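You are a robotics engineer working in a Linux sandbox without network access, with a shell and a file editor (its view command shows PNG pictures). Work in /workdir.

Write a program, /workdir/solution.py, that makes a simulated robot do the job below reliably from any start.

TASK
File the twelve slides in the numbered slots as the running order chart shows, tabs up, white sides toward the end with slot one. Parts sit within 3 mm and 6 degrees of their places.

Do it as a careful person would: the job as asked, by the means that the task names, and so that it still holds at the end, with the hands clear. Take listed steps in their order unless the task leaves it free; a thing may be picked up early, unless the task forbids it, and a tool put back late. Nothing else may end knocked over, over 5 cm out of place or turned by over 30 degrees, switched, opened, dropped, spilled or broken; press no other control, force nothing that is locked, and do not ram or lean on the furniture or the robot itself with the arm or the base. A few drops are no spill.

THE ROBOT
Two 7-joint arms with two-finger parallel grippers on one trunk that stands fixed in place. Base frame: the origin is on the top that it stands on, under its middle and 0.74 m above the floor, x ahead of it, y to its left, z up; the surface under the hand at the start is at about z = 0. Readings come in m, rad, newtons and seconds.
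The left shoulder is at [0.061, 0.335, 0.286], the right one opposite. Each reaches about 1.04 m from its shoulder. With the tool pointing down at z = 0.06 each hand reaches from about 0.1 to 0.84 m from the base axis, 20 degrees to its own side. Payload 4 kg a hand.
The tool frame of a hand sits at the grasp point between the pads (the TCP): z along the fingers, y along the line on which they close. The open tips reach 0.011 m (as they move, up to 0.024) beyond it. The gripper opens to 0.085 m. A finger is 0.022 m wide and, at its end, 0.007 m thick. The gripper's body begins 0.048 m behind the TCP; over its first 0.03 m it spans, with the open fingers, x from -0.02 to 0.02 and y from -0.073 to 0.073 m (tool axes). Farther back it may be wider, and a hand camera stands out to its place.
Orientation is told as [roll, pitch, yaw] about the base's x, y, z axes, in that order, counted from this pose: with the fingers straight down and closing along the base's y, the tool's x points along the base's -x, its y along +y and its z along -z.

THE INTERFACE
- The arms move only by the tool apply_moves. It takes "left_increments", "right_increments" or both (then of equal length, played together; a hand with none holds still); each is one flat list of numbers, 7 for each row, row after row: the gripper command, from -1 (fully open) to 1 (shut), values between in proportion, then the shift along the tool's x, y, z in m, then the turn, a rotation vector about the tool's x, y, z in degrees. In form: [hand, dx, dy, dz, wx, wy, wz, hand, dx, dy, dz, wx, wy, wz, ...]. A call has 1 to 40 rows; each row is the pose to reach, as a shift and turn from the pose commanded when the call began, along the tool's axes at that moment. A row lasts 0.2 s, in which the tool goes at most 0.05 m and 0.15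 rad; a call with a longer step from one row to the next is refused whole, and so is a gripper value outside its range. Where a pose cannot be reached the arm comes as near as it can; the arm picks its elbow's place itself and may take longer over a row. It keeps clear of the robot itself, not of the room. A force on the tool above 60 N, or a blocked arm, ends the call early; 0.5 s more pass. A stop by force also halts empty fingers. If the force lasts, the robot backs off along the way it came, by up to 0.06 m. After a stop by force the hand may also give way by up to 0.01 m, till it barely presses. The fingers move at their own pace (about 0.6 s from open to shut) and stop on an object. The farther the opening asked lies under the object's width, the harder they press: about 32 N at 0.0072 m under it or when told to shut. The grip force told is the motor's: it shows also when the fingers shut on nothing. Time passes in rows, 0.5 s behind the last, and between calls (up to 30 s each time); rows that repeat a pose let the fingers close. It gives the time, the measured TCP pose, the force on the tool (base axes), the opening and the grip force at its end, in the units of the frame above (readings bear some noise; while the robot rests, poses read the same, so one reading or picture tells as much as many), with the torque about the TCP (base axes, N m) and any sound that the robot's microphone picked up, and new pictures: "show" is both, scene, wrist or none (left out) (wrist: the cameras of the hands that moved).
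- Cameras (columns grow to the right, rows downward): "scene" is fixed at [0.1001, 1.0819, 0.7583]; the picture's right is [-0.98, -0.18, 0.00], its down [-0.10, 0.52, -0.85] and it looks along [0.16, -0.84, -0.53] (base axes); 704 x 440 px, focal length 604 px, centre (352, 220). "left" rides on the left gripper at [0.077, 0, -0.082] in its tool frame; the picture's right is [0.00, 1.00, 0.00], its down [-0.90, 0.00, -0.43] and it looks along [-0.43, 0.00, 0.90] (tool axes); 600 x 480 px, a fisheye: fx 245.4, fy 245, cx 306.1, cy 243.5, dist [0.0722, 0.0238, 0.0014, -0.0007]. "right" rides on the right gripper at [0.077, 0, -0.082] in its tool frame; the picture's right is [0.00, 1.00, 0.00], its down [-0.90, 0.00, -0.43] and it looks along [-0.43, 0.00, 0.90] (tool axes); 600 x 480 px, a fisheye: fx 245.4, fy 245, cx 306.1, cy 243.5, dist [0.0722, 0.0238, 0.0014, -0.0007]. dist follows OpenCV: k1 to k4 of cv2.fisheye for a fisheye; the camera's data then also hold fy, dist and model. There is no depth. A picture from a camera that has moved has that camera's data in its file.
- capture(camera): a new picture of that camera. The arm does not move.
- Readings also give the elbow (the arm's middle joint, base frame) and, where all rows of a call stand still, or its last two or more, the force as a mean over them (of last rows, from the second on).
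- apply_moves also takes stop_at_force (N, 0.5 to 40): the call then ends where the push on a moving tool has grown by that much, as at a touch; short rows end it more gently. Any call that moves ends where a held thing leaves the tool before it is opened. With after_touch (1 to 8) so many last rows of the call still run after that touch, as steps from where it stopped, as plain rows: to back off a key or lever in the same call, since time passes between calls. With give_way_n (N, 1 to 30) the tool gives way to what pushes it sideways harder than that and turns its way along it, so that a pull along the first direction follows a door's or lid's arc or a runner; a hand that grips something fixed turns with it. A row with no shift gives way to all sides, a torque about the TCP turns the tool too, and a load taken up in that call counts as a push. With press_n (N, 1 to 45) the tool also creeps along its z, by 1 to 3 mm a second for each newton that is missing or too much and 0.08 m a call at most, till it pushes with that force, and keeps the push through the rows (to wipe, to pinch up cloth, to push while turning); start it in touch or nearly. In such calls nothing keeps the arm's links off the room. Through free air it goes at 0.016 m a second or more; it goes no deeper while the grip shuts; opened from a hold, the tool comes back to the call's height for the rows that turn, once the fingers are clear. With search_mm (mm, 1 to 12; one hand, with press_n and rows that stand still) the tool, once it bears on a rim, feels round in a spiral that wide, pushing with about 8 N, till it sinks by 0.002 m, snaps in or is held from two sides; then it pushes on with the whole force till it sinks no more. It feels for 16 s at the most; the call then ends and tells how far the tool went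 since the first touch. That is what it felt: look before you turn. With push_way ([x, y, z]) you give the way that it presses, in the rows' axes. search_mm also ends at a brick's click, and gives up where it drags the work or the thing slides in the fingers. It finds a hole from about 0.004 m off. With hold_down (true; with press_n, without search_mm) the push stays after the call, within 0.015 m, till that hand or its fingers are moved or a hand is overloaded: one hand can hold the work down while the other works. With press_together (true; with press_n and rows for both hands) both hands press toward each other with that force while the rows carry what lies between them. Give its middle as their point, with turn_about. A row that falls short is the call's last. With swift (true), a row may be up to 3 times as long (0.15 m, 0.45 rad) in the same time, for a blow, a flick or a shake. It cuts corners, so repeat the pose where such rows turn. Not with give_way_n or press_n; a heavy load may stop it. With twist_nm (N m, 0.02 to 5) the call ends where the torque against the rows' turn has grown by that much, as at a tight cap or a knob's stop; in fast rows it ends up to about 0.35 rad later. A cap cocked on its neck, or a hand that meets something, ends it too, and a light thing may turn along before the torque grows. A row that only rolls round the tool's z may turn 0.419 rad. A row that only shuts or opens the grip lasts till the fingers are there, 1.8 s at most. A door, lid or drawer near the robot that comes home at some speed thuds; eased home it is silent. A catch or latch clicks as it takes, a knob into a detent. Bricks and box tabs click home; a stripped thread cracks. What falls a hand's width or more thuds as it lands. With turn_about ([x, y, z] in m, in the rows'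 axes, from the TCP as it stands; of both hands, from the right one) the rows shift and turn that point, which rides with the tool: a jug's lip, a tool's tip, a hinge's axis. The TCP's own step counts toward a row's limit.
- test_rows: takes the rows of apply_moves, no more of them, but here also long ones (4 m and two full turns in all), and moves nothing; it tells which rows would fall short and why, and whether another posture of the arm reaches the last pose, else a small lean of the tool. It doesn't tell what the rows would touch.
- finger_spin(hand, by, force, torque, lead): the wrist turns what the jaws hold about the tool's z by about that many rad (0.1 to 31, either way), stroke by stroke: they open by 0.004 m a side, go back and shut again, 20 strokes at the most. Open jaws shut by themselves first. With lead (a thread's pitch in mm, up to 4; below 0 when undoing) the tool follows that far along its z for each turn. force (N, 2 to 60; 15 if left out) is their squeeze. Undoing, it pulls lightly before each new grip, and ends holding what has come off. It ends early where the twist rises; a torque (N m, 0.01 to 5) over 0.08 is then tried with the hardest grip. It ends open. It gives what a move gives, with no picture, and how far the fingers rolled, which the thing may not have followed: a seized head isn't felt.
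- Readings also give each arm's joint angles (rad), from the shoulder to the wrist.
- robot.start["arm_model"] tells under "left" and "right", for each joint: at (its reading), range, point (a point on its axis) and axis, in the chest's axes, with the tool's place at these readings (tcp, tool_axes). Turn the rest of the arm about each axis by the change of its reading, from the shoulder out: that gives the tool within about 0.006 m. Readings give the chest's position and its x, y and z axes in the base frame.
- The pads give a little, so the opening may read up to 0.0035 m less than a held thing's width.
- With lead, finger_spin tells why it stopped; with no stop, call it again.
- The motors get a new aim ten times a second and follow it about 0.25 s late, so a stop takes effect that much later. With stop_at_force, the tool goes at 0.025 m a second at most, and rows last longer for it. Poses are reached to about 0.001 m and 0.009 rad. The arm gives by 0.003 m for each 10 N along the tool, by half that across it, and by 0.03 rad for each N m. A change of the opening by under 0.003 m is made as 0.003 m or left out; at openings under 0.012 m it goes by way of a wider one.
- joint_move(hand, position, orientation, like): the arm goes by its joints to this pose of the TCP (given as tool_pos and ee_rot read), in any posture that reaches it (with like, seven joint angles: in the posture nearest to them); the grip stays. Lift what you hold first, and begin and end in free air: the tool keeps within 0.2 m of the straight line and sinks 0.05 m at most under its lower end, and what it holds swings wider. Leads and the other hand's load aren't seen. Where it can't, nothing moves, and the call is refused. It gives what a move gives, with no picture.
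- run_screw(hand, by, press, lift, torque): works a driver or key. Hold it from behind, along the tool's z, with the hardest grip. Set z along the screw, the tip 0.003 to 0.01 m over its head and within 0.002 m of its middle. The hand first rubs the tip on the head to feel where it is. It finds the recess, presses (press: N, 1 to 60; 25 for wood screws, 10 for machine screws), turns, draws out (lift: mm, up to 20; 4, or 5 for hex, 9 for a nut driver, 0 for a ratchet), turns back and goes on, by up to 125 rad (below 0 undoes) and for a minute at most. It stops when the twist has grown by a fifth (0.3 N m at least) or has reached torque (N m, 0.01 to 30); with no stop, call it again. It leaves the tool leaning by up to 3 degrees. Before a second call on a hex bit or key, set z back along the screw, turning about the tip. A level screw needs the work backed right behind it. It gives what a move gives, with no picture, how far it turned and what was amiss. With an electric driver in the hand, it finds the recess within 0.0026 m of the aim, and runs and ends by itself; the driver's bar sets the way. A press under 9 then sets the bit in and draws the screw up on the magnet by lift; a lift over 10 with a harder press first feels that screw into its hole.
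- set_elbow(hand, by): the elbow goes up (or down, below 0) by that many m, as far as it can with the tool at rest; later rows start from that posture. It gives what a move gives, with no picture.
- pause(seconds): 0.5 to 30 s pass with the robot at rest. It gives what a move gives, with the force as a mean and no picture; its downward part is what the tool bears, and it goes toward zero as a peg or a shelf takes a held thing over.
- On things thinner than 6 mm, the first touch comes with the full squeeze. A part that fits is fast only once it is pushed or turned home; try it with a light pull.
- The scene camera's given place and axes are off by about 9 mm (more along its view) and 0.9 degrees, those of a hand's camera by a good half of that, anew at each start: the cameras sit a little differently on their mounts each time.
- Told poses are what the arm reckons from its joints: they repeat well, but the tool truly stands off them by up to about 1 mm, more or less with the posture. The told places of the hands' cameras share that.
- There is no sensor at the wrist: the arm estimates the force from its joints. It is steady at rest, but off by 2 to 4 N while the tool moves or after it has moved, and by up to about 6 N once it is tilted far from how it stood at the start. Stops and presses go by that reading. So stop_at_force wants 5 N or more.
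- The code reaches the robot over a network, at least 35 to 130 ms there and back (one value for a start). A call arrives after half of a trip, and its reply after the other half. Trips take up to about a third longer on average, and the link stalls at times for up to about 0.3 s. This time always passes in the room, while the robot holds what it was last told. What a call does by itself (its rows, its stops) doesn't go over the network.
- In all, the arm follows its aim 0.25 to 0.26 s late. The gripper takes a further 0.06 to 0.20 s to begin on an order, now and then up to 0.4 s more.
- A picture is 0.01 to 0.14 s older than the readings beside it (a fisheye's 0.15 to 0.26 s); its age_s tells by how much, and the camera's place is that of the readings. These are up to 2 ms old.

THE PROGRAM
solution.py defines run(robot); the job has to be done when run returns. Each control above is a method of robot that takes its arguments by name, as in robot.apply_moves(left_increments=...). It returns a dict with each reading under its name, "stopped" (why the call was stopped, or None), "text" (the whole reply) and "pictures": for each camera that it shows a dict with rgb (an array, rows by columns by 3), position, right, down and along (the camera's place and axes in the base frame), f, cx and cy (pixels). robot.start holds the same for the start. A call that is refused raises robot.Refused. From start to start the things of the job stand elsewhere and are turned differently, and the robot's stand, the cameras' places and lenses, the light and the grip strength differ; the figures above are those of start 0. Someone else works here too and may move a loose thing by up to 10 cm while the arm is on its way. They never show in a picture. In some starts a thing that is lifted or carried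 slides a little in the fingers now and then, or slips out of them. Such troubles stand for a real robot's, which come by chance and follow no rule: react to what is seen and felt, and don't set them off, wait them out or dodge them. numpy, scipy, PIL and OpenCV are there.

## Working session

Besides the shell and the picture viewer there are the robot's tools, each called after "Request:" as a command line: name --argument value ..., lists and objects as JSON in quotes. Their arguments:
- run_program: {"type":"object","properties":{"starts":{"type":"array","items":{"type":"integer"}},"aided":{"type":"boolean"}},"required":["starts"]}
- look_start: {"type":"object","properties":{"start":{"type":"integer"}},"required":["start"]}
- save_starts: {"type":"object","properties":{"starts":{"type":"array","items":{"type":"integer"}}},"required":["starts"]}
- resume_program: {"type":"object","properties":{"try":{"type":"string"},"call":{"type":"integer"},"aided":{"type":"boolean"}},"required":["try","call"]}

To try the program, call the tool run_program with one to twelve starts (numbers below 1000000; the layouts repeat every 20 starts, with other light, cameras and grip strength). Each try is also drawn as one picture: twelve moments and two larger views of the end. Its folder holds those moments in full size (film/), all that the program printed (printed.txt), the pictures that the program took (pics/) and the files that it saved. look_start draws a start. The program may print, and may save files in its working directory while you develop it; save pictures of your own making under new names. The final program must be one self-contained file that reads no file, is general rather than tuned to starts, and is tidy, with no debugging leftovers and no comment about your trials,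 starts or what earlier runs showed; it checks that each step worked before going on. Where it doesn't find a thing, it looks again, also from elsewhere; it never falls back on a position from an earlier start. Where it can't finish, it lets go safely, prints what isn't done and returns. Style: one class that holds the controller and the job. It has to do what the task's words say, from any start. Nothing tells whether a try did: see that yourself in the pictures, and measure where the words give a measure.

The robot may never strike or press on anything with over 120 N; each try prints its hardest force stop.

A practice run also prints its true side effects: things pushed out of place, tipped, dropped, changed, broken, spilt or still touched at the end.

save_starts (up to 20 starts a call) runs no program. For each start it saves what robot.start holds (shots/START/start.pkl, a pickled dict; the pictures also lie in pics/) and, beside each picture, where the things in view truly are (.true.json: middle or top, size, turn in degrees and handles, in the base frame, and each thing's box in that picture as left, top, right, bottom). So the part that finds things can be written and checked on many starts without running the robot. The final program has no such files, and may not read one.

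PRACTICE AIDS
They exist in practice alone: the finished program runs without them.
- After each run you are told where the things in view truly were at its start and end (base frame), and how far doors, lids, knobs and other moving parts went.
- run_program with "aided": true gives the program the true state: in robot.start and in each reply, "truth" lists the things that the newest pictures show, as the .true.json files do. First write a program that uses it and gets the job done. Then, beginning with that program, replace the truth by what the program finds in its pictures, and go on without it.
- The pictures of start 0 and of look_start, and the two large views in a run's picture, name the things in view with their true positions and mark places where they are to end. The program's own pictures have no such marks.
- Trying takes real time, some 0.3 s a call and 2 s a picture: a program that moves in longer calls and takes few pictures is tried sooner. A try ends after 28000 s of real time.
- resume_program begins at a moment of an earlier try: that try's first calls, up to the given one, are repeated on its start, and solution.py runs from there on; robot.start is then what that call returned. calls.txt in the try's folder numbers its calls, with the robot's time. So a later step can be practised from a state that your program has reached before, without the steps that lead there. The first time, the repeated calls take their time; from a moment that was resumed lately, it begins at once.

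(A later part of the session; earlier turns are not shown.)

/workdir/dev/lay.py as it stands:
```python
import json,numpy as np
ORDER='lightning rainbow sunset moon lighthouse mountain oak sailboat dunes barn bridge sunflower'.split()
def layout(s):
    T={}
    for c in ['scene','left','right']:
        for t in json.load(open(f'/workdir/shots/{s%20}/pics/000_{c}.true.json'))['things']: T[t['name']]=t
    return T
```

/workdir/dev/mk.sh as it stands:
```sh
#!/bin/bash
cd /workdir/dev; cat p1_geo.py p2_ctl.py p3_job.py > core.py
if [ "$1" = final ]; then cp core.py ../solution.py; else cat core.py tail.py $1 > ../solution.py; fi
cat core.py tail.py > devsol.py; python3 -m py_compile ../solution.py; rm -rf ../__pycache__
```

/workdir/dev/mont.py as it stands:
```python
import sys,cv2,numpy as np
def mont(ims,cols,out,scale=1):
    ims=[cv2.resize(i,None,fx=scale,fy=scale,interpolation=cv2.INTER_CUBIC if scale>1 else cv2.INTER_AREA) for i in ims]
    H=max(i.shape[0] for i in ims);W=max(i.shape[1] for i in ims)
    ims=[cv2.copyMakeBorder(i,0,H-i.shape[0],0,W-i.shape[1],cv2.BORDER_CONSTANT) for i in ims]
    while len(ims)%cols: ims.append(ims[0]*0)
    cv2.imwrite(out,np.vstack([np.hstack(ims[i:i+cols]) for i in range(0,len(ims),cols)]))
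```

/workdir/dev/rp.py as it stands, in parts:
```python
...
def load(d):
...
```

```bash
cd /workdir/dev && cat tail.py x_drop.py mc.py ev.sh ed.py replay.py pv.py; ls /workdir /workdir/tries 2>/dev/null | head -100
```

```text
# ---- development recorder
import pickle as _pk, time as _tm, traceback as _tb
class _Rec:
    def __init__(s, r):
        s.r = r; s.Refused = r.Refused; s.start = r.start; s.log = [('start', None, s.strip(r.start))]
    def strip(s, o):
        o = dict(o)
        if o.get('pictures'):
            o['pictures'] = {c: {**p, 'rgb': cv2.imencode('.png', np.asarray(p['rgb']))[1]} for c, p in o['pictures'].items()}
        return o
    def __getattr__(s, n):
        def f(**k):
            try: o = getattr(s.r, n)(**k)
            except s.Refused as e:
                print('   REFUSED', n, str(e)[:200]); s.log.append((n, k, None)); raise
            s.log.append((n, k, s.strip(o)))
            if n == 'test_rows' and 'short' in o['text']: print('   test:', o['text'][o['text'].find('('):][:100])
            if n == 'joint_move': print('   joint_move', k['hand'])
            if o.get('stopped'): print('   [%d] stop:' % (len(s.log) - 1), o['stopped'][:110])
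            if n == 'apply_moves' and any(w in o['text'] for w in ('sound', 'thud', 'click', 'heard')): print('   SOUND', [l for l in o['text'].split('\n') if any(w in l for w in ('sound', 'thud', 'click', 'heard'))])
            return o
        return f
_fit_pose = fit_pose
def fit_pose(view, model, pose, *a, **k):
    f = _fit_pose(view, model, pose, *a, **k)
    d = step_between(pose, f.pose)
    if _VERB: print('   fit #%s %s pin %.2f sh %.2f n %d d %s %s' % (getattr(view, 'no', '?'), model.name, f.pinned, f.share, len(f.matches.points) if f.matches else 0, np.round(d[:3] * 1000, 1), np.round(np.degrees(d[3:]), 1)))
    if hasattr(view, 'fits'): view.fits.append((model, f))
    return f
_VERB = True
class _Dev(SlideFiler):
    views = []
    def look(s, hand, picture=None):
        v = super().look(hand, picture); v.no = len(s.robot.log) - 1; v.fits = []; s.views.append(v)
        if not getattr(s.robot, 'replay', False) and len(s.views) > 40: s.views.pop(0)
        return v
    def calibrate(s, hand, thing, sightings):
        ok = super().calibrate(hand, thing, sightings); d = step_between(np.eye(4), s.mount[hand])
        print('  CAL', hand, ok, len(sightings), np.round(d[:3] * 1000, 1), np.round(np.degrees(d[3:]), 2), np.round(thing.pose[:2, 3], 4), round(np.degrees(heading(thing.pose)) - 90, 1)); return ok
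    def survey(s):
        global _VERB
        _VERB = False; super().survey(); _VERB = True
        print('  ORDER', [(s.racks[1] is k.holder) * 6 + k.slot for k in s.slides], 'OK' if [(s.racks[1] is k.holder) * 6 + k.slot for k in s.slides] == [7, 0, 10, 4, 2, 11, 3, 9, 1, 8, 5, 6] else 'DIFFERENT', 'flipped', [k.number for k in s.slides if k.facing[0, 0] < 0])
    def measure_hold(s, view):
        global _VERB
        p = s.held.pose; n = len(view.fits); _VERB = False; ok = super().measure_hold(view); _VERB = True; d = step_between(p, s.held.pose)
        r = resemblance(view, s.blockers(view, without=s.held.slide), s.held.slide.face, view.tool @ s.held.pose)[0][0]
        print('   hold #%d ok %d sh %.2f best %.2f d %s %s' % (view.no, ok, view.fits[-1][1].share if ok else 0, r, np.round(d[:3] * 1000, 1), np.round(np.degrees(d[3:]), 1))); return ok
    def seated(s, view, slide):
        r = super().seated(view, slide); print('   seat #%d %.2f lean %.0f' % (view.no, r.score, np.degrees(step_between(s.place(slide), r.pose)[4]))); return r
    def true(s, slide):
        name = 'lightning rainbow sunset moon lighthouse mountain oak sailboat dunes barn bridge sunflower'.split()[slide.number] + ' slide'
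        for _, _, o in s.robot.log[::-1][:6]:
            for t in (o or {}).get('truth') or []:
                if t['name'] == name: return 'true %s yaw %s tilt %s z %s' % (t['centre'], t['yaw'], t['tilt'], t['foot_top_z'])
    def search(s, slide):
        t = _tm.process_time(); p = super().search(slide)
        print('  FOUND call', len(s.robot.log), np.round(p[:3, 3], 4), 'n', np.round(p[:3, 0], 2), 'up', np.round(p[:3, 2], 2), s.true(slide), 'cpu %.0f' % (_tm.process_time() - t)); return p
    def inspect(s, slide, guesses, view):
        f = super().inspect(slide, guesses, view)
        print('   inspect #%d guess %.2f %s -> %.2f %s' % (view.no, guesses[0].score, np.round(guesses[0].pose[:3, 3], 3), f.score, np.round(f.pose[:3, 3], 3))); return f
    def drag(s, slide, pose):
        n = len(s.robot.log); super().drag(slide, pose); print('  DRAG call', n, 'to', np.round(slide.lies[:3, 3], 3))
    def pick_up(s, slide, hand, pose, grasp):
        g = grasp.pose; pick = pose @ g; n = len(s.robot.log); super().pick_up(slide, hand, pose, grasp)
        print('  PICK call', n, hand, 'tool tilt', round(np.degrees(np.arccos(-pick[2, 2]))), 'z in slide', np.round(g[:3, 2], 2), 'held', bool(s.held), 'force', s.reading[hand + '_force'], 'gap', s.reading[hand + '_finger_gap'])
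    def lay_down(s):
        n = len(s.robot.log); t = _tm.process_time(); k = s.held.slide; r = super().lay_down(); print('  LAY call', n, r, np.round(k.lies[:3, 3], 3), np.round(k.lies[:3, 2], 2), 'cpu %.0f' % (_tm.process_time() - t)); return r
    def plan(s, slide):
        hand, g = super().plan(slide)
        print('SLIDE', slide.number + 1, 'call', len(s.robot.log), hand, 'white' if g[0, 0] < 0 else 'dark', 'lean', round(np.degrees(np.arcsin(g[0, 2]))), 't', round(s.reading['time'])); return hand, g
    def insert(s, spot):
        print('  insert', spot.holder.model.name, spot.slot + 1, 'flipped' * int(spot.facing[0, 0] < 0), 'call', len(s.robot.log)); return super().insert(spot)
def run(robot):
    r = _Rec(robot); t = _tm.process_time()
    try:
        j = _Dev(r); j.run()
    except Exception: print(_tb.format_exc())
    finally:
        print('  cpu', round(_tm.process_time() - t, 1), 'calls', len(r.log)); _pk.dump(r.log, open('log.pkl', 'wb'))
        print(' ' * 2500)

_SEED = 1
_tr = SlideFiler.travel; _rng = np.random.default_rng(_SEED); _dropped = set()
def _travel(s, hand, pose):
    if s.held and s.held.slide.number not in _dropped and s.held.slide.number in _DROP:
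        _dropped.add(s.held.slide.number)
        path = s.route(hand, s.tool(hand), pose, s.held.pose); n = int(_rng.integers(3, max(4, min(len(path) - 1, 14))))
        path = (s.line(s.aimed[hand], path[0], 0.048) + path[1:])[:n + 1]
        rows = s.rows(hand, path); v = rows[hand + '_increments']
        for i in range(n - 1, len(path)): v[7 * i] = -0.5
        print('  FORCED DROP row', n); s.reading = s.robot.apply_moves(**rows); s.aimed[hand] = s.tool(hand); s.set_fingers(hand, 0.065); s.set_fingers(hand, 0.04)
        return False
    return _tr(s, hand, pose)
SlideFiler.travel = _travel
_fs = SlideFiler.file_slide
def _skip(s, slide):
    try: _fs(s, slide)
    except RuntimeError as e:
        print('FAIL', slide.number + 1, e, 'call', len(s.robot.log), s.true(slide))
        raise
SlideFiler.file_slide = _skip
_DROP = {0, 1, 2, 3}
_N = 4
def _run(s):
    s.survey()
    for k in s.slides[:_N]: s.file_slide(k)
SlideFiler.run = _run
import sys,pickle,time,numpy as np,devsol as N
from lay import *
from collections import Counter
def world(s,k):
    st=pickle.load(open(f'/workdir/shots/{s}/start.pkl','rb')); j=N.SlideFiler(N.Record(start=st)); T=layout(s)
    def P(t,dy): return N.shift(*t['centre'][:2])@N.turn(N.Z,np.radians(t['yaw']+dy))
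    j.file=N.Record(model=N.FILE,pose=P(T['slide file'],0)@N.shift(y=0.0103),content={}); c=T['running order chart']
    j.chart=N.Record(model=N.CHART,pose=P(c,90)@N.shift(x=-.079),content={}); S=[T[n+' slide'] for n in ORDER]
    for idx in ([1,8,4,6,3,10],[11,0,9,7,2,5]):
        m=np.mean([S[i]['centre'] for i in idx],0); r=N.Record(model=N.RACK,pose=N.shift(*m[:2])@N.turn(N.Z,np.radians(S[idx[0]]['yaw']+90)),content={}); j.racks.append(r)
        for slot,i in enumerate(idx): r.content[slot]=N.Record(holder=r,slot=slot,facing=np.eye(4),number=i,failed=[])
    j.things=[j.chart,*j.racks,j.file]; j.slides=sorted((x for r in j.racks for x in r.content.values()),key=lambda x:x.number); j.clutter=np.zeros((0,3))
    for x in j.slides[:k]: j.note_loose(x,None); j.note_put(x,j.home(x))
    return j
def options(j,x,pose):
    ways=j.upright_ways(x)+[N.Record(hand=h,grasp=g,spots=[],cost=7) for h in N.HANDS for g in N.LOOSE_GRASPS]
    c=np.array([j.picking_cost(x,pose,w) for w in ways]); return [(c[k],ways[k]) for k in c.argsort() if c[k]<np.inf]
if __name__=='__main__':
  rng=np.random.default_rng(0); C=Counter()
  for s in range(20):
    for _ in range(8):
        k=rng.integers(12); j=world(s,k); x=j.slides[k]; a=j.place(x)[:3,3]; b=j.place(j.home(x))[:3,3]; j.note_loose(x,None)
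        while True:
            p=a+(b-a)*rng.uniform()+rng.normal(0,.05,3); pose=N.shift(p[0],p[1],.0015)@j.flat(rng.choice([-1,1]),rng.uniform(0,7))
            if N.clearance(N.apply(pose,N.grid(0,np.linspace(-.025,.025,5),np.linspace(-.025,.025,5))),j.solids()).min()>0: break
        t=time.time(); O=options(j,x,pose); t=time.time()-t
        kind='none' if not O else 'direct' if O[0][1].spots else 'diag' if O[0][1].grasp.width>.06 else 'lift'
        if not O and next(j.drags(x,pose),None): kind='drag'
        C[kind]+=1
        if kind in('none','drag','diag'): print(s,k,p[:2].round(3),kind,len(O),round(t,1))
  print(C)
#!/bin/bash
# events of runs: ev.sh PREFIX
cd /workdir/runs
for d in $1*; do echo "== $d"; python3 - $d <<'P'
import sys,re
cur=''
for l in open(sys.argv[1]+'/printed.txt'):
    l=l.rstrip()
    if l.startswith('SLIDE'): cur=l; shown=False; continue
    m=re.match(r'\s+hold #(\d+) ok (\d) sh (\S+) best (\S+) d \[(.*?)\] \[(.*?)\]',l)
    if m:
        d=list(map(float,m[5].split())); a=list(map(float,m[6].split()))
        if m[2]=='1' and max(map(abs,d))<2 and max(map(abs,a))<3 and float(m[4])+float(m[3])>1.3: continue
    elif re.match(r'\s+seat #\d+ (0\.[6-9]\d|1.00) lean -?0',l): continue
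    elif l.strip().startswith(('fit #','CAL','insert file')) or not l.strip() or (l.strip().startswith('ORDER') and 'OK flipped []' in l): continue
    if cur: print(' ',cur); cur=''
    print('   ',l.strip()[:150])
P
done
def sub(s,a,b):
    assert s.count(a)==1,(s.count(a),a); return s.replace(a,b)
def block(s,a,b,new):
    assert s.count(a)==1,(s.count(a),a); i=s.index(a); j=s.index(b,i); return s[:i]+new+s[j:]
class F:
    def __init__(s,n): s.n=n
    def __enter__(s): s.t=open(s.n).read(); return s
    def __exit__(s,e,*a):
        if e is None: open(s.n,'w').write(s.t)
    def sub(s,a,b): s.t=sub(s.t,a,b)
    def block(s,a,b,n): s.t=block(s.t,a,b,n)
import pickle,cv2,numpy as np
class Refused(Exception): pass
class Diverged(BaseException): pass
def dec(o):
    if o is None: return None
    o=dict(o)
    if o.get('pictures'): o['pictures']={c:{**p,'rgb':cv2.imdecode(p['rgb'],1)} for c,p in o['pictures'].items()}
    return o
class Replay:
    Refused=Refused; replay=True
    def __init__(s,d):
        s.all=pickle.load(open(f'/workdir/runs/{d}/log.pkl','rb')); s.start=dec(s.all[0][2]); s.log=[s.all[0]]
    def __getattr__(s,n):
        def f(**k):
            i=len(s.log)
            if i>=len(s.all): raise Diverged('end')
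            if s.all[i][0]!=n: raise Diverged(f'{i}: {n} vs {s.all[i][0]}')
            s.log.append(s.all[i])
            if s.all[i][2] is None: raise Refused()
            return dec(s.all[i][2])
        return f
import sys,pickle,cv2,numpy as np
from mont import mont
L=pickle.load(open(f'/workdir/runs/{sys.argv[1]}/log.pkl','rb')); full=sys.argv[2]=='full'; ims=[]
for n in map(int,sys.argv[2+full:]):
    p=list(L[n][2]['pictures'].values())[0]; im=cv2.imdecode(p['rgb'],1)[...,::-1].copy()
    if not full: im=cv2.resize(im[130:400,170:440],None,fx=2,fy=2,interpolation=cv2.INTER_CUBIC)
    cv2.putText(im,str(n),(5,20),0,.7,(0,255,255),2); ims.append(im)
mont(ims,3,'/tmp/m.png')
/workdir:
dev
pics
runs
shots
solution.py
start0
tab.py
```

```bash
cd /workdir/dev && sed -i 's/x=-.079/x=-.097/' mc.py && ./mk.sh && time timeout 560 python3 mc.py
```

```text
0 5 [ 0.401 -0.088] diag 8 1.7
4 8 [0.069 0.074] drag 0 2.2
4 1 [ 0.08 -0.03] drag 0 0.9
8 9 [0.092 0.034] none 0 1.6
8 5 [0.088 0.024] none 0 1.0
15 8 [0.223 0.162] none 0 2.4
15 10 [0.391 0.204] drag 0 4.0Traceback (most recent call last):
  File "/workdir/dev/mc.py", line 22, in <module>
    k=rng.integers(12); j=world(s,k); x=j.slides[k]; a=j.place(x)[:3,3]; b=j.place(j.home(x))[:3,3]; j.note_loose(x,None)
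                          ~~~~~^^^^^
  File "/workdir/dev/mc.py", line 7, in world
    j.file=N.Record(model=N.FILE,pose=P(T['slide file'],0)@N.shift(y=0.0103),content={}); c=T['running order chart']
                                                                                            ~^^^^^^^^^^^^^^^^^^^^^^^
KeyError: 'running order chart'

real	4m0.957s
user	4m0.559s
sys	0m0.504s
```

Request:
run_program --starts '[28,41,42,43,44,45,46,47,49,50]' --aided true

```text
start 28: the program ran to its end; ended at 574 s after 365 calls; force stops 0; side effects: none; picture: runs/016_start28/film.png
truly, at the start (base frame, m): slide file middle [0.064, 0.151, 0.019], turned 81.0 degrees; lightning slide middle [0.13, -0.119, 0.031], turned -82.0 degrees; rainbow slide middle [0.277, 0.157, 0.031], turned -110.0 degrees; sunset slide middle [0.194, -0.11, 0.055], turned -82.0 degrees; moon slide middle [0.365, 0.213, 0.055], turned -110.0 degrees; lighthouse slide middle [0.332, 0.311, 0.031], turned -110.0 degrees; mountain slide middle [0.182, -0.029, 0.055], turned -82.0 degrees; oak slide middle [0.337, 0.135, 0.055], turned -110.0 degrees; sailboat slide middle [0.205, -0.191, 0.055], turned -82.0 degrees; dunes slide middle [0.304, 0.234, 0.031], turned -110.0 degrees; barn slide middle [0.118, -0.038, 0.031], turned -82.0 degrees; bridge slide middle [0.392, 0.29, 0.055], turned -110.0 degrees; sunflower slide middle [0.142, -0.2, 0.031], turned -82.0 degrees; viewing rack middle [0.335, 0.223, 0.02], turned -110.0 degrees; running order chart middle [0.564, 0.074, 0.133], turned -94.0 degrees; viewing rack middle [0.162, -0.114, 0.02], turned -82.0 degrees
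truly, at the end (base frame, m): slide file middle [0.064, 0.151, 0.019], turned 81.0 degrees; lightning slide middle [0.043, 0.086, 0.031], turned -9.0 degrees; rainbow slide middle [0.044, 0.094, 0.031], turned -9.0 degrees; sunset slide middle [0.045, 0.103, 0.031], turned -9.0 degrees; moon slide middle [0.047, 0.113, 0.031], turned -9.0 degrees; lighthouse slide middle [0.048, 0.121, 0.031], turned -9.0 degrees; mountain slide middle [0.05, 0.13, 0.031], turned -9.0 degrees; oak slide middle [0.051, 0.139, 0.031], turned -9.0 degrees; sailboat slide middle [0.053, 0.148, 0.031], turned -9.0 degrees; dunes slide middle [0.054, 0.157, 0.031], turned -9.0 degrees; barn slide middle [0.055, 0.166, 0.031], turned -9.0 degrees; bridge slide middle [0.057, 0.174, 0.031], turned -9.0 degrees; sunflower slide middle [0.058, 0.184, 0.031], turned -9.0 degrees

start 41: the program ran to its end; ended at 300 s after 122 calls; force stops 0; side effects: none; picture: runs/016_start41/film.png
truly, at the start (base frame, m): slide file middle [0.371, 0.091, 0.019], turned 23.0 degrees; lightning slide middle [0.273, -0.202, 0.031], turned -87.0 degrees; rainbow slide middle [0.323, 0.234, 0.031], turned -64.0 degrees; sunset slide middle [0.337, -0.199, 0.055], turned -87.0 degrees; moon slide middle [0.345, 0.336, 0.055], turned -64.0 degrees; lighthouse slide middle [0.252, 0.382, 0.031], turned -64.0 degrees; mountain slide middle [0.333, -0.117, 0.055], turned -87.0 degrees; oak slide middle [0.38, 0.262, 0.055], turned -64.0 degrees; sailboat slide middle [0.341, -0.281, 0.055], turned -87.0 degrees; dunes slide middle [0.287, 0.308, 0.031], turned -64.0 degrees; barn slide middle [0.269, -0.12, 0.031], turned -87.0 degrees; bridge slide middle [0.309, 0.41, 0.055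], turned -64.0 degrees; sunflower slide middle [0.277, -0.284, 0.031], turned -87.0 degrees; viewing rack middle [0.316, 0.322, 0.02], turned -64.0 degrees; running order chart middle [0.625, -0.066, 0.133], turned -90.0 degrees; viewing rack middle [0.305, -0.2, 0.02], turned -87.0 degrees
truly, at the end (base frame, m): slide file middle [0.371, 0.091, 0.019], turned 23.0 degrees; lightning slide middle [0.274, -0.201, 0.031], turned -87.0 degrees; rainbow slide middle [0.323, 0.234, 0.031], turned -64.0 degrees; sunset slide middle [0.337, -0.199, 0.055], turned -87.0 degrees; moon slide middle [0.345, 0.336, 0.055], turned -64.0 degrees; lighthouse slide middle [0.252, 0.382, 0.031], turned -64.0 degrees; mountain slide middle [0.333, -0.117, 0.055], turned -87.0 degrees; oak slide middle [0.38, 0.262, 0.055], turned -64.0 degrees; sailboat slide middle [0.341, -0.281, 0.055], turned -87.0 degrees; dunes slide middle [0.287, 0.308, 0.031], turned -64.0 degrees; barn slide middle [0.269, -0.12, 0.031], turned -87.0 degrees; bridge slide middle [0.309, 0.41, 0.055], turned -64.0 degrees; sunflower slide middle [0.277, -0.284, 0.031], turned -87.0 degrees

start 42: the program ran to its end; ended at 588 s after 367 calls; force stops 0; side effects: none; picture: runs/016_start42/film.png
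truly, at the start (base frame, m): slide file middle [0.163, 0.189, 0.019], turned 22.0 degrees; lightning slide middle [0.35, -0.111, 0.031], turned -121.0 degrees; rainbow slide middle [0.354, 0.299, 0.031], turned -102.0 degrees; sunset slide middle [0.405, -0.144, 0.055], turned -121.0 degrees; moon slide middle [0.433, 0.366, 0.055], turned -102.0 degrees; lighthouse slide middle [0.388, 0.46, 0.031], turned -102.0 degrees; mountain slide middle [0.447, -0.074, 0.055], turned -121.0 degrees; oak slide middle [0.416, 0.286, 0.055], turned -102.0 degrees; sailboat slide middle [0.363, -0.215, 0.055], turned -121.0 degrees; dunes slide middle [0.371, 0.379, 0.031], turned -102.0 degrees; barn slide middle [0.393, -0.041, 0.031], turned -121.0 degrees; bridge slide middle [0.451, 0.446, 0.055], turned -102.0 degrees; sunflower slide middle [0.308, -0.181, 0.031], turned -121.0 degrees; viewing rack middle [0.378, -0.128, 0.02], turned -121.0 degrees; running order chart middle [0.6, 0.084, 0.133], turned -90.0 degrees; viewing rack middle [0.402, 0.373, 0.02], turned -102.0 degrees
truly, at the end (base frame, m): slide file middle [0.163, 0.188, 0.019], turned 22.0 degrees; lightning slide middle [0.097, 0.173, 0.031], turned -68.0 degrees; rainbow slide middle [0.105, 0.177, 0.031], turned -68.0 degrees; sunset slide middle [0.113, 0.18, 0.031], turned -68.0 degrees; moon slide middle [0.122, 0.183, 0.031], turned -68.0 degrees; lighthouse slide middle [0.13, 0.187, 0.031], turned -68.0 degrees; mountain slide middle [0.139, 0.19, 0.031], turned -68.0 degrees; oak slide middle [0.147, 0.193, 0.031], turned -68.0 degrees; sailboat slide middle [0.155, 0.197, 0.031], turned -68.0 degrees; dunes slide middle [0.164, 0.2, 0.031], turned -68.0 degrees; barn slide middle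 [0.172, 0.203, 0.031], turned -68.0 degrees; bridge slide middle [0.18, 0.208, 0.031], turned -68.0 degrees; sunflower slide middle [0.189, 0.21, 0.031], turned -68.0 degrees; viewing rack middle [0.402, 0.373, 0.02], turned -102.0 degrees

start 43: the program ran to its end; ended at 512 s after 316 calls; force stops 0; side effects: none; picture: runs/016_start43/film.png
truly, at the start (base frame, m): slide file middle [0.406, -0.073, 0.019], turned -89.0 degrees; lightning slide middle [0.28, -0.373, 0.031], turned -71.0 degrees; rainbow slide middle [0.364, 0.119, 0.031], turned -108.0 degrees; sunset slide middle [0.341, -0.352, 0.055], turned -71.0 degrees; moon slide middle [0.451, 0.177, 0.055], turned -108.0 degrees; lighthouse slide middle [0.416, 0.275, 0.031], turned -108.0 degrees; mountain slide middle [0.314, -0.275, 0.055], turned -71.0 degrees; oak slide middle [0.425, 0.099, 0.055], turned -108.0 degrees; sailboat slide middle [0.367, -0.43, 0.055], turned -71.0 degrees; dunes slide middle [0.39, 0.197, 0.031], turned -108.0 degrees; barn slide middle [0.254, -0.295, 0.031], turned -71.0 degrees; bridge slide middle [0.476, 0.255, 0.055], turned -108.0 degrees; sunflower slide middle [0.306, -0.451, 0.031], turned -71.0 degrees; running order chart middle [0.661, -0.089, 0.133], turned -97.0 degrees; viewing rack middle [0.31, -0.363, 0.02], turned -71.0 degrees; pen pot middle [0.69, -0.55, 0.049], turned -90.0 degrees
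truly, at the end (base frame, m): slide file middle [0.406, -0.072, 0.019], turned -89.0 degrees; lightning slide middle [0.416, -0.005, 0.031], turned -179.0 degrees; rainbow slide middle [0.416, -0.013, 0.031], turned -179.0 degrees; sunset slide middle [0.416, -0.023, 0.031], turned -179.0 degrees; moon slide middle [0.417, -0.031, 0.031], turned -179.0 degrees; lighthouse slide middle [0.417, -0.041, 0.031], turned -179.0 degrees; mountain slide middle [0.417, -0.049, 0.031], turned -179.0 degrees; oak slide middle [0.417, -0.058, 0.031], turned -179.0 degrees; sailboat slide middle [0.417, -0.067, 0.031], turned -179.0 degrees; dunes slide middle [0.417, -0.077, 0.031], turned -179.0 degrees; barn slide middle [0.417, -0.086, 0.031], turned -179.0 degrees; bridge slide middle [0.417, -0.095, 0.031], turned -179.0 degrees; sunflower slide middle [0.417, -0.104, 0.031], turned -179.0 degrees; viewing rack middle [0.31, -0.363, 0.02], turned -71.0 degrees

start 44: the program ran to its end; ended at 480 s after 316 calls; force stops 0; side effects: none; picture: runs/016_start44/film.png
truly, at the start (base frame, m): slide file middle [0.179, 0.011, 0.019], turned -40.0 degrees; lightning slide middle [0.314, -0.233, 0.031], turned -59.0 degrees; rainbow slide middle [0.147, 0.179, 0.031], turned -102.0 degrees; sunset slide middle [0.369, -0.2, 0.055], turned -59.0 degrees; moon slide middle [0.228, 0.245, 0.055], turned -102.0 degrees; lighthouse slide middle [0.183, 0.339, 0.031], turned -102.0 degrees; mountain slide middle [0.326, -0.13, 0.055], turned -59.0 degrees; oak slide middle [0.21, 0.165, 0.055], turned -102.0 degrees; sailboat slide middle [0.411, -0.271, 0.055], turned -59.0 degrees; dunes slide middle [0.165, 0.259, 0.031], turned -102.0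 degrees; barn slide middle [0.271, -0.163, 0.031], turned -59.0 degrees; bridge slide middle [0.245, 0.325, 0.055], turned -102.0 degrees; sunflower slide middle [0.356, -0.304, 0.031], turned -59.0 degrees; running order chart middle [0.571, 0.091, 0.133], turned -92.0 degrees; pen pot middle [0.59, -0.5, 0.049], turned -90.0 degrees; viewing rack middle [0.341, -0.217, 0.02], turned -59.0 degrees
truly, at the end (base frame, m): slide file middle [0.178, 0.011, 0.019], turned -40.0 degrees; lightning slide middle [0.134, 0.063, 0.031], turned -130.0 degrees; rainbow slide middle [0.14, 0.057, 0.031], turned -130.0 degrees; sunset slide middle [0.148, 0.052, 0.031], turned -130.0 degrees; moon slide middle [0.154, 0.045, 0.031], turned -130.0 degrees; lighthouse slide middle [0.162, 0.04, 0.031], turned -130.0 degrees; mountain slide middle [0.168, 0.034, 0.031], turned -130.0 degrees; oak slide middle [0.175, 0.028, 0.031], turned -130.0 degrees; sailboat slide middle [0.181, 0.022, 0.031], turned -130.0 degrees; dunes slide middle [0.189, 0.017, 0.031], turned -130.0 degrees; barn slide middle [0.196, 0.011, 0.031], turned -130.0 degrees; bridge slide middle [0.202, 0.005, 0.031], turned -130.0 degrees; sunflower slide middle [0.209, -0.001, 0.031], turned -130.0 degrees

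start 45: the program ran to its end; ended at 778 s after 433 calls; force stops 0; side effects: none; picture: runs/016_start45/film.png
truly, at the start (base frame, m): slide file middle [0.337, 0.117, 0.019], turned 118.0 degrees; lightning slide middle [0.187, -0.296, 0.031], turned -65.0 degrees; rainbow slide middle [0.207, 0.298, 0.031], turned -101.0 degrees; sunset slide middle [0.245, -0.269, 0.055], turned -65.0 degrees; moon slide middle [0.285, 0.366, 0.055], turned -101.0 degrees; lighthouse slide middle [0.239, 0.459, 0.031], turned -101.0 degrees; mountain slide middle [0.211, -0.194, 0.055], turned -65.0 degrees; oak slide middle [0.269, 0.285, 0.055], turned -101.0 degrees; sailboat slide middle [0.28, -0.343, 0.055], turned -65.0 degrees; dunes slide middle [0.223, 0.378, 0.031], turned -101.0 degrees; barn slide middle [0.153, -0.221, 0.031], turned -65.0 degrees; bridge slide middle [0.301, 0.446, 0.055], turned -101.0 degrees; sunflower slide middle [0.221, -0.37, 0.031], turned -65.0 degrees; running order chart middle [0.584, 0.066, 0.133], turned -78.0 degrees; pen pot middle [0.64, -0.45, 0.049], turned -90.0 degrees; viewing rack middle [0.216, -0.282, 0.02], turned -65.0 degrees
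truly, at the end (base frame, m): slide file middle [0.337, 0.117, 0.019], turned 119.0 degrees; lightning slide middle [0.36, 0.053, 0.031], turned 29.0 degrees; rainbow slide middle [0.355, 0.061, 0.031], turned 29.0 degrees; sunset slide middle [0.352, 0.068, 0.031], turned 29.0 degrees; moon slide middle [0.346, 0.076, 0.031], turned 29.0 degrees; lighthouse slide middle [0.343, 0.084, 0.031], turned 29.0 degrees; mountain slide middle [0.339, 0.092, 0.031], turned 29.0 degrees; oak slide middle [0.334, 0.1, 0.031], turned 29.0 degrees; sailboat slide middle [0.33, 0.108, 0.031], turned 29.0 degrees; dunes slide middle [0.325, 0.116, 0.031], turned 29.0 degrees; barn slide middle [0.321, 0.124, 0.031], turned 29.0 degrees; bridge slide middle [0.316, 0.132, 0.031], turned 29.0 degrees; sunflower slide middle [0.312, 0.14, 0.031], turned 29.0 degrees; viewing rack middle [0.254, 0.372, 0.02], turned -101.0 degrees

start 46: the program ran to its end; ended at 541 s after 362 calls; force stops 0; side effects: none; picture: runs/016_start46/film.png
truly, at the start (base frame, m): slide file middle [0.145, 0.055, 0.019], turned 104.0 degrees; lightning slide middle [0.295, -0.223, 0.031], turned -86.0 degrees; rainbow slide middle [0.364, 0.172, 0.031], turned -96.0 degrees; sunset slide middle [0.358, -0.218, 0.055], turned -86.0 degrees; moon slide middle [0.436, 0.247, 0.055], turned -96.0 degrees; lighthouse slide middle [0.381, 0.335, 0.031], turned -96.0 degrees; mountain slide middle [0.352, -0.137, 0.055], turned -86.0 degrees; oak slide middle [0.428, 0.165, 0.055], turned -96.0 degrees; sailboat slide middle [0.364, -0.3, 0.055], turned -86.0 degrees; dunes slide middle [0.373, 0.253, 0.031], turned -96.0 degrees; barn slide middle [0.289, -0.141, 0.031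], turned -86.0 degrees; bridge slide middle [0.445, 0.328, 0.055], turned -96.0 degrees; sunflower slide middle [0.301, -0.305, 0.031], turned -86.0 degrees; running order chart middle [0.598, -0.053, 0.133], turned -87.0 degrees; viewing rack middle [0.326, -0.221, 0.02], turned -86.0 degrees; viewing rack middle [0.405, 0.25, 0.02], turned -96.0 degrees
truly, at the end (base frame, m): slide file middle [0.145, 0.055, 0.019], turned 104.0 degrees; lightning slide middle [0.151, -0.014, 0.031], turned 14.0 degrees; rainbow slide middle [0.149, -0.005, 0.031], turned 14.0 degrees; sunset slide middle [0.147, 0.004, 0.031], turned 14.0 degrees; moon slide middle [0.145, 0.013, 0.031], turned 14.0 degrees; lighthouse slide middle [0.143, 0.021, 0.031], turned 14.0 degrees; mountain slide middle [0.14, 0.03, 0.031], turned 14.0 degrees; oak slide middle [0.138, 0.039, 0.031], turned 14.0 degrees; sailboat slide middle [0.135, 0.047, 0.031], turned 14.0 degrees; dunes slide middle [0.133, 0.056, 0.031], turned 14.0 degrees; barn slide middle [0.131, 0.065, 0.031], turned 14.0 degrees; bridge slide middle [0.129, 0.073, 0.031], turned 14.0 degrees; sunflower slide middle [0.127, 0.082, 0.031], turned 14.0 degrees

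start 47: the program ran to its end; ended at 498 s after 318 calls; force stops 0; side effects: none; picture: runs/016_start47/film.png
truly, at the start (base frame, m): slide file middle [0.291, 0.055, 0.019], turned 25.0 degrees; lightning slide middle [0.224, -0.225, 0.031], turned -65.0 degrees; rainbow slide middle [0.242, 0.233, 0.031], turned -79.0 degrees; sunset slide middle [0.282, -0.199, 0.055], turned -65.0 degrees; moon slide middle [0.29, 0.325, 0.055], turned -79.0 degrees; lighthouse slide middle [0.212, 0.394, 0.031], turned -79.0 degrees; mountain slide middle [0.248, -0.124, 0.055], turned -65.0 degrees; oak slide middle [0.305, 0.244, 0.055], turned -79.0 degrees; sailboat slide middle [0.316, -0.273, 0.055], turned -65.0 degrees; dunes slide middle [0.227, 0.313, 0.031], turned -79.0 degrees; barn slide middle [0.19, -0.151, 0.031], turned -65.0 degrees; bridge slide middle [0.275, 0.405, 0.055], turned -79.0 degrees; sunflower slide middle [0.258, -0.3, 0.031], turned -65.0 degrees; running order chart middle [0.558, 0.002, 0.133], turned -71.0 degrees; viewing rack middle [0.258, 0.319, 0.02], turned -79.0 degrees; viewing rack middle [0.253, -0.212, 0.02], turned -65.0 degrees
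truly, at the end (base frame, m): slide file middle [0.291, 0.055, 0.019], turned 25.0 degrees; lightning slide middle [0.225, 0.037, 0.031], turned -65.0 degrees; rainbow slide middle [0.233, 0.041, 0.031], turned -65.0 degrees; sunset slide middle [0.241, 0.045, 0.031], turned -65.0 degrees; moon slide middle [0.249, 0.048, 0.031], turned -65.0 degrees; lighthouse slide middle [0.258, 0.052, 0.031], turned -65.0 degrees; mountain slide middle [0.265, 0.056, 0.031], turned -65.0 degrees; oak slide middle [0.274, 0.059, 0.031], turned -65.0 degrees; sailboat slide middle [0.282, 0.063, 0.031], turned -65.0 degrees; dunes slide middle [0.29, 0.067, 0.031], turned -65.0 degrees; barn slide middle [0.299, 0.071, 0.031], turned -65.0 degrees; bridge slide middle [0.307, 0.075, 0.031], turned -65.0 degrees; sunflower slide middle [0.315, 0.078, 0.031], turned -65.0 degrees; viewing rack middle [0.258, 0.319, 0.02], turned -79.0 degrees

start 49: the program ran to its end; ended at 485 s after 315 calls; force stops 0; side effects: none; picture: runs/016_start49/film.png
truly, at the start (base frame, m): slide file middle [0.223, -0.23, 0.019], turned 137.0 degrees; lightning slide middle [0.395, -0.152, 0.031], turned -94.0 degrees; rainbow slide middle [0.291, 0.228, 0.031], turned -66.0 degrees; sunset slide middle [0.459, -0.156, 0.055], turned -94.0 degrees; moon slide middle [0.317, 0.329, 0.055], turned -66.0 degrees; lighthouse slide middle [0.225, 0.378, 0.031], turned -66.0 degrees; mountain slide middle [0.464, -0.074, 0.055], turned -94.0 degrees; oak slide middle [0.35, 0.254, 0.055], turned -66.0 degrees; sailboat slide middle [0.454, -0.238, 0.055], turned -94.0 degrees; dunes slide middle [0.258, 0.303, 0.031], turned -66.0 degrees; barn slide middle [0.4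, -0.07, 0.031], turned -94.0 degrees; bridge slide middle [0.283, 0.404, 0.055], turned -66.0 degrees; sunflower slide middle [0.39, -0.234, 0.031], turned -94.0 degrees; running order chart middle [0.653, 0.012, 0.133], turned -81.0 degrees; viewing rack middle [0.427, -0.154, 0.02], turned -94.0 degrees; viewing rack middle [0.287, 0.316, 0.02], turned -66.0 degrees
truly, at the end (base frame, m): slide file middle [0.224, -0.23, 0.019], turned 137.0 degrees; lightning slide middle [0.265, -0.285, 0.031], turned 47.0 degrees; rainbow slide middle [0.259, -0.278, 0.031], turned 47.0 degrees; sunset slide middle [0.253, -0.272, 0.031], turned 47.0 degrees; moon slide middle [0.246, -0.266, 0.031], turned 47.0 degrees; lighthouse slide middle [0.239, -0.259, 0.031], turned 48.0 degrees; mountain slide middle [0.233, -0.253, 0.031], turned 47.0 degrees; oak slide middle [0.226, -0.247, 0.031], turned 47.0 degrees; sailboat slide middle [0.22, -0.241, 0.031], turned 47.0 degrees; dunes slide middle [0.213, -0.235, 0.031], turned 47.0 degrees; barn slide middle [0.206, -0.229, 0.031], turned 47.0 degrees; bridge slide middle [0.2, -0.222, 0.031], turned 47.0 degrees; sunflower slide middle [0.193, -0.216, 0.031], turned 47.0 degrees; viewing rack middle [0.287, 0.316, 0.02], turned -66.0 degrees

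start 50: the program ran to its end; ended at 517 s after 345 calls; force stops 0; side effects: none; picture: runs/016_start50/film.png
truly, at the start (base frame, m): slide file middle [0.212, 0.001, 0.019], turned 19.0 degrees; lightning slide middle [0.282, -0.327, 0.031], turned -55.0 degrees; rainbow slide middle [0.24, 0.216, 0.031], turned -112.0 degrees; sunset slide middle [0.335, -0.29, 0.055], turned -55.0 degrees; moon slide middle [0.33, 0.267, 0.055], turned -112.0 degrees; lighthouse slide middle [0.302, 0.368, 0.031], turned -112.0 degrees; mountain slide middle [0.289, -0.223, 0.055], turned -55.0 degrees; oak slide middle [0.299, 0.192, 0.055], turned -112.0 degrees; sailboat slide middle [0.382, -0.358, 0.055], turned -55.0 degrees; dunes slide middle [0.271, 0.292, 0.031], turned -112.0 degrees; barn slide middle [0.236, -0.259, 0.031], turned -55.0 degrees; bridge slide middle [0.361, 0.343, 0.055], turned -112.0 degrees; sunflower slide middle [0.329, -0.394, 0.031], turned -55.0 degrees; viewing rack middle [0.309, -0.308, 0.02], turned -55.0 degrees; running order chart middle [0.631, -0.117, 0.133], turned -80.0 degrees; pen pot middle [0.69, -0.55, 0.049], turned -90.0 degrees
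truly, at the end (base frame, m): slide file middle [0.212, 0.001, 0.019], turned 19.0 degrees; lightning slide middle [0.144, -0.01, 0.031], turned -71.0 degrees; rainbow slide middle [0.152, -0.007, 0.031], turned -71.0 degrees; sunset slide middle [0.161, -0.005, 0.031], turned -71.0 degrees; moon slide middle [0.17, -0.001, 0.031], turned -71.0 degrees; lighthouse slide middle [0.178, 0.001, 0.031], turned -71.0 degrees; mountain slide middle [0.187, 0.004, 0.031], turned -71.0 degrees; oak slide middle [0.195, 0.007, 0.031], turned -71.0 degrees; sailboat slide middle [0.204, 0.01, 0.031], turned -71.0 degrees; dunes slide middle [0.212, 0.013, 0.031], turned -71.0 degrees; barn slide middle [0.221, 0.016, 0.031], turned -71.0 degrees; bridge slide middle [0.229, 0.019, 0.031], turned -71.0 degrees; sunflower slide middle [0.238, 0.022, 0.031], turned -71.0 degrees
```

```bash
cd /workdir/dev && ./ev.sh 016
```

```text
== 016_start28
    joint_move left
  SLIDE 1 call 52 right dark lean -19 t 110
    hold #60 ok 1 sh 0.70 best 0.59 d [ 0.  -0.2  0. ] [0.1 0.2 0.1]
    hold #63 ok 1 sh 0.61 best 0.68 d [-0.6  0.2  0.4] [ 0.1  0.1 -0.2]
  SLIDE 8 call 230 right dark lean 28 t 365
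    seat #231 0.66 lean -2
  SLIDE 12 call 320 left dark lean 0 t 494
    insert rack 1  call 330
  SLIDE 12 call 343 right dark lean 19 t 532
    seat #344 0.71 lean -2
    All twelve slides are filed.
    cpu 22.7 calls 366
== 016_start41
  SLIDE 1 call 52 left white lean 0 t 91
    [59] stop: stopped in row 4 (left hand): the held thing left the tool; the commanded pose is now the measured one
    Slide 1 slipped out of the fingers; looking for it.
    inspect #66 guess 0.61 [ 0.26  -0.197  0.053] -> 0.68 [ 0.272 -0.201  0.034]
    inspect #75 guess 0.66 [ 0.274 -0.202  0.032] -> 0.63 [ 0.279 -0.205  0.024]
    inspect #84 guess 0.64 [ 0.273 -0.202  0.032] -> 0.57 [ 0.273 -0.201  0.038]
    inspect #93 guess 0.61 [ 0.273 -0.201  0.033] -> 0.58 [ 0.272 -0.21   0.019]
    inspect #114 guess 0.62 [0.302 0.074 0.022] -> 0.70 [0.3   0.075 0.022]
    FOUND call 122 [0.3001 0.075  0.0217] n [-0.95 -0.29 -0.16] up [ 0.1   0.2  -0.97] true [0.274, -0.201, 0.031] yaw -87.0 tilt 3 z [0.006, 0.056] cpu 8
    The job is not done: slide 1 has fallen where it can't be picked up. Slides not filed: [1, 2, 3, 4, 5, 6, 7, 8, 9, 10, 11, 12].
    cpu 102.3 calls 123
== 016_start42
    joint_move left
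  SLIDE 2 call 74 right white lean 0 t 138
    hold #85 ok 1 sh 0.90 best 0.89 d [-0.5 -0.3 -5.5] [ 0.   0.2 -0.2]
  SLIDE 4 call 119 left dark lean -19 t 205
    seat #139 0.43 lean 0
  SLIDE 4 call 142 right dark lean 0 t 237
    seat #143 0.39 lean 0
  SLIDE 5 call 165 left dark lean -19 t 278
    hold #176 ok 1 sh 0.95 best 0.92 d [ 0.1 -0.  -3.9] [-0.2 -0.1  0. ]
  SLIDE 7 call 232 right white lean 10 t 373
    seat #252 0.84 lean 3
  SLIDE 12 call 346 right dark lean 0 t 550
    All twelve slides are filed.
    cpu 23.2 calls 368
== 016_start43
  SLIDE 1 call 47 right dark lean -10 t 86
    hold #55 ok 1 sh 0.72 best 0.51 d [-0.1  0.3  0. ] [ 0.2 -0.1 -0.1]
  SLIDE 4 call 113 right white lean 0 t 183
    seat #133 0.81 lean 3
    joint_move right
  SLIDE 8 call 204 right dark lean 0 t 328
    hold #215 ok 1 sh 0.97 best 0.93 d [ 0.1 -0.5 -5.5] [-0.2 -0.7 -0.3]
  SLIDE 9 call 226 right white lean 0 t 359
    hold #237 ok 1 sh 0.94 best 0.90 d [ 0.  -0.5 -2.7] [0.2 0.4 0.2]
  SLIDE 10 call 249 left dark lean 0 t 400
    hold #264 ok 1 sh 0.79 best 0.91 d [ 0.1  0.3 -3.8] [-0.1 -0.2  0.3]
  SLIDE 11 call 272 left dark lean 0 t 438
    hold #283 ok 1 sh 0.88 best 0.84 d [ 0.6  0.2 -2.1] [ 0.2 -0.6 -0.4]
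  SLIDE 12 call 295 right dark lean 0 t 475
    All twelve slides are filed.
    cpu 20.5 calls 317
== 016_start44
  SLIDE 1 call 51 left dark lean 0 t 97
    seat #52 0.59 lean 0
    hold #59 ok 1 sh 0.72 best 0.55 d [-0.  -0.7  0.4] [-0.3  0.3  0. ]
  SLIDE 4 call 118 right white lean 0 t 198
    test: (row 18: the arm would meet the other arm; short by 0.014 m and 0.122 rad; another posture of the ar
  SLIDE 12 call 295 right dark lean 0 t 444
    All twelve slides are filed.
    cpu 21.4 calls 317
== 016_start45
  SLIDE 1 call 53 left dark lean -10 t 93
    hold #61 ok 1 sh 0.78 best 0.48 d [ 0.5 -0.5  0.2] [-0.   0.2 -0.2]
    insert rack 2  call 70
    seat #80 0.58 lean 0
  SLIDE 1 call 82 left white lean -19 t 134
    seat #83 0.27 lean 0
  SLIDE 2 call 105 right dark lean 0 t 172
    [108] stop: stopped in row 6 (right hand): the force on the tool changed by as much as was asked; the commanded pose now l
    inspect #127 guess 0.63 [0.206 0.297 0.031] -> 0.75 [0.206 0.298 0.03 ]
    FOUND call 134 [0.2058 0.2975 0.0296] n [ 0.98 -0.2  -0.01] up [ 0.01 -0.    1.  ] true [0.207, 0.298, 0.031] yaw -101.0 tilt 0 z [0.006, 0.056] cpu 3
  SLIDE 2 call 136 right dark lean 0 t 270
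    hold #148 ok 1 sh 0.92 best 0.86 d [ 0.3 -1.1 -6.6] [ 0.  -0.6  0.1]
    [153] stop: stopped in row 5 (right hand): the force on the tool changed by as much as was asked; the commanded pose now l
  SLIDE 3 call 165 left white lean 0 t 318
    [182] stop: stopped in row 11 (left hand): the force on the tool changed by as much as was asked; the commanded pose now l
  SLIDE 7 call 255 right white lean 0 t 452
    [272] stop: stopped in row 4 (right hand): the force on the tool changed by as much as was asked; the commanded pose now l
  SLIDE 8 call 283 right dark lean -10 t 495
    hold #294 ok 1 sh 0.88 best 0.91 d [-0.1 -0.7 -6.2] [ 0.3 -0.6  0. ]
    [299] stop: stopped in row 4 (right hand): the force on the tool changed by as much as was asked; the commanded pose now l
  SLIDE 9 call 311 left dark lean -19 t 537
    insert rack 1  call 321
    [324] stop: stopped in row 10 (left hand): the held thing left the tool; the commanded pose is now the measured one
    Slide 9 slipped out of the fingers; looking for it.
    inspect #338 guess 0.76 [0.204 0.303 0.035] -> 0.88 [0.204 0.302 0.035]
    FOUND call 345 [0.2042 0.3019 0.0349] n [ 0.98 -0.18  0.1 ] up [-0.14 -0.22  0.96] true [0.205, 0.302, 0.036] yaw -99.0 tilt 17 z [0.005, 0.067] cpu 2
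    PICK call 347 right tool tilt 19 z in slide [-0.33  0.   -0.95] held True force [1.2, -0.3, -1.0] gap 0.0499
    hold #355 ok 1 sh 0.76 best 0.93 d [-0.1 -0.2 -6.3] [ 0.2 -0.1  0.2]
  SLIDE 10 call 367 left white lean -10 t 664
    seat #368 0.56 lean 0
    seat #387 0.70 lean 3
  SLIDE 12 call 412 right dark lean -19 t 740
    All twelve slides are filed.
    cpu 81.2 calls 434
== 016_start46
  SLIDE 11 call 295 left dark lean 0 t 438
    insert rack 1  call 305
    seat #315 0.69 lean 8
  SLIDE 11 call 318 right dark lean 0 t 470
    seat #319 0.71 lean 8
  SLIDE 12 call 341 right dark lean -10 t 505
    All twelve slides are filed.
    cpu 23.0 calls 363
== 016_start47
    joint_move right
  SLIDE 5 call 140 left dark lean -19 t 230
    hold #151 ok 1 sh 0.99 best 0.94 d [-0.3 -0.7 -6.3] [-0.4 -0.3  0.7]
  SLIDE 8 call 206 left white lean 0 t 318
    hold #217 ok 1 sh 0.98 best 0.87 d [-0.2  0.2 -5.9] [ 0.2  0.3 -0.3]
  SLIDE 12 call 297 left white lean 0 t 459
    All twelve slides are filed.
    cpu 20.2 calls 319
== 016_start49
  SLIDE 5 call 140 left dark lean -19 t 217
    [156] stop: stopped in row 11 (left hand): the force on the tool changed by as much as was asked; the commanded pose now l
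  SLIDE 12 call 294 left white lean 0 t 448
    hold #302 ok 1 sh 0.90 best 0.95 d [ 0.3  0.5 -3.7] [-0.1  0.1  0.1]
    All twelve slides are filed.
    cpu 20.5 calls 316
== 016_start50
    test: (row 30: joint 1 at its end (1 is at the shoulder); short by 0.012 m and 0.0 rad; another posture of
    joint_move right
  SLIDE 1 call 53 left white lean -10 t 98
    [71] stop: stopped in row 4 (left hand): the force on the tool changed by as much as was asked; the commanded pose now li
    seat #80 0.79 lean 2
  SLIDE 3 call 106 right dark lean 0 t 180
    hold #117 ok 1 sh 0.87 best 0.92 d [ 0.4  0.3 -3.6] [ 0.3 -1.  -0.3]
  SLIDE 7 call 195 left dark lean 0 t 302
    [211] stop: stopped in row 4 (left hand): the force on the tool changed by as much as was asked; the commanded pose now li
  SLIDE 10 call 268 left white lean 0 t 404
    [285] stop: stopped in row 4 (left hand): the force on the tool changed by as much as was asked; the commanded pose now li
  SLIDE 11 call 296 left dark lean 0 t 442
    [312] stop: stopped in row 4 (left hand): the force on the tool changed by as much as was asked; the commanded pose now li
  SLIDE 12 call 324 right dark lean 0 t 482
    All twelve slides are filed.
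    cpu 20.6 calls 346
```

```bash
cd /workdir/dev && grep -n "" ../runs/016_start41/printed.txt | sed -n 1,30p | cut -c1-170; python3 - <<'E'
import pickle
L=pickle.load(open('/workdir/runs/016_start41/log.pkl','rb'))
print([i for i,(n,k,o) in enumerate(L) if n=='capture'])
for i in range(54,63):
    n,k,o=L[i]; print(i,n,o.get('left_tool_pos'),o.get('left_finger_gap'),o.get('left_force'),o.get('stopped'))
E
python3 pv.py 016_start41 full 54 66 69 72 75 114
```

```text
1:  CAL left True 5 [5.9 0.5 2.3] [ 0.44 -0.05 -0.08] [0.3161 0.3217] -64.2
2:  CAL right True 5 [2.2 3.5 2.4] [-0.22  0.43  0.19] [ 0.3056 -0.2009] -87.3
3:  ORDER [7, 0, 10, 4, 2, 11, 3, 9, 1, 8, 5, 6] OK flipped []
4:SLIDE 1 call 52 left white lean 0 t 91
5:   fit #53 rack pin 1.00 sh 1.00 n 107 d [-1.4 -0.   0.6] [0.1 0.  0.4]
6:   seat #53 0.72 lean 0
7:   [59] stop: stopped in row 4 (left hand): the held thing left the tool; the commanded pose is now the measured one
8:Slide 1 slipped out of the fingers; looking for it.
9:   inspect #66 guess 0.61 [ 0.26  -0.197  0.053] -> 0.68 [ 0.272 -0.201  0.034]
10:   inspect #75 guess 0.66 [ 0.274 -0.202  0.032] -> 0.63 [ 0.279 -0.205  0.024]
11:   inspect #84 guess 0.64 [ 0.273 -0.202  0.032] -> 0.57 [ 0.273 -0.201  0.038]
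12:   inspect #93 guess 0.61 [ 0.273 -0.201  0.033] -> 0.58 [ 0.272 -0.21   0.019]
13:   inspect #114 guess 0.62 [0.302 0.074 0.022] -> 0.70 [0.3   0.075 0.022]
14:  FOUND call 122 [0.3001 0.075  0.0217] n [-0.95 -0.29 -0.16] up [ 0.1   0.2  -0.97] true [0.274, -0.201, 0.031] yaw -87.0 tilt 3 z [0.006, 0.056] cpu 87
15:The job is not done: slide 1 has fallen where it can't be picked up. Slides not filed: [1, 2, 3, 4, 5, 6, 7, 8, 9, 10, 11, 12].
16:  cpu 102.3 calls 123
17:                                                                                                                                                                       
[3, 5, 9, 12, 15, 18, 21, 24, 28, 31, 34, 37, 40, 43, 46, 49, 53, 63, 66, 69, 72, 75, 78, 81, 84, 87, 90, 93, 96, 99, 102, 105, 108, 111, 114, 118, 121]
54 apply_moves [0.2793, -0.2023, 0.0925] 0.0633 [-0.1, -2.5, 0.9] None
55 apply_moves [0.279, -0.2027, 0.0794] 0.0633 [1.0, -2.8, 0.3] None
56 apply_moves [0.2796, -0.202, 0.0571] 0.0633 [0.5, -2.5, -0.2] None
57 apply_moves [0.2797, -0.2024, 0.0586] 0.0499 [-0.1, -1.0, 1.1] None
58 apply_moves [0.2789, -0.2022, 0.0715] 0.0499 [0.5, -3.5, 0.0] None
59 apply_moves [0.2797, -0.202, 0.1122] 0.0405 [0.7, -2.0, 2.4] stopped in row 4 (left hand): the held thing left the tool; the commanded pose is now the measured one
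60 apply_moves [0.2294, 0.6919, 0.261] 0.0405 [-0.3, -2.8, 0.1] None
61 test_rows None None None None
62 apply_moves [0.2298, 0.6918, 0.261] 0.0405 [0.0, -2.9, 0.1] NoneTraceback (most recent call last):
  File "/workdir/dev/pv.py", line 5, in <module>
    p=list(L[n][2]['pictures'].values())[0]; im=cv2.imdecode(p['rgb'],1)[...,::-1].copy()
      ~~~~~~~~~~~~~~~~~~~~~~~~~~~~~~~~~~^^^
IndexError: list index out of range
```

```bash
cd /workdir/dev && python3 pv.py 016_start41 full 53 63 66 69 72 114
```

```text
(no output)
```

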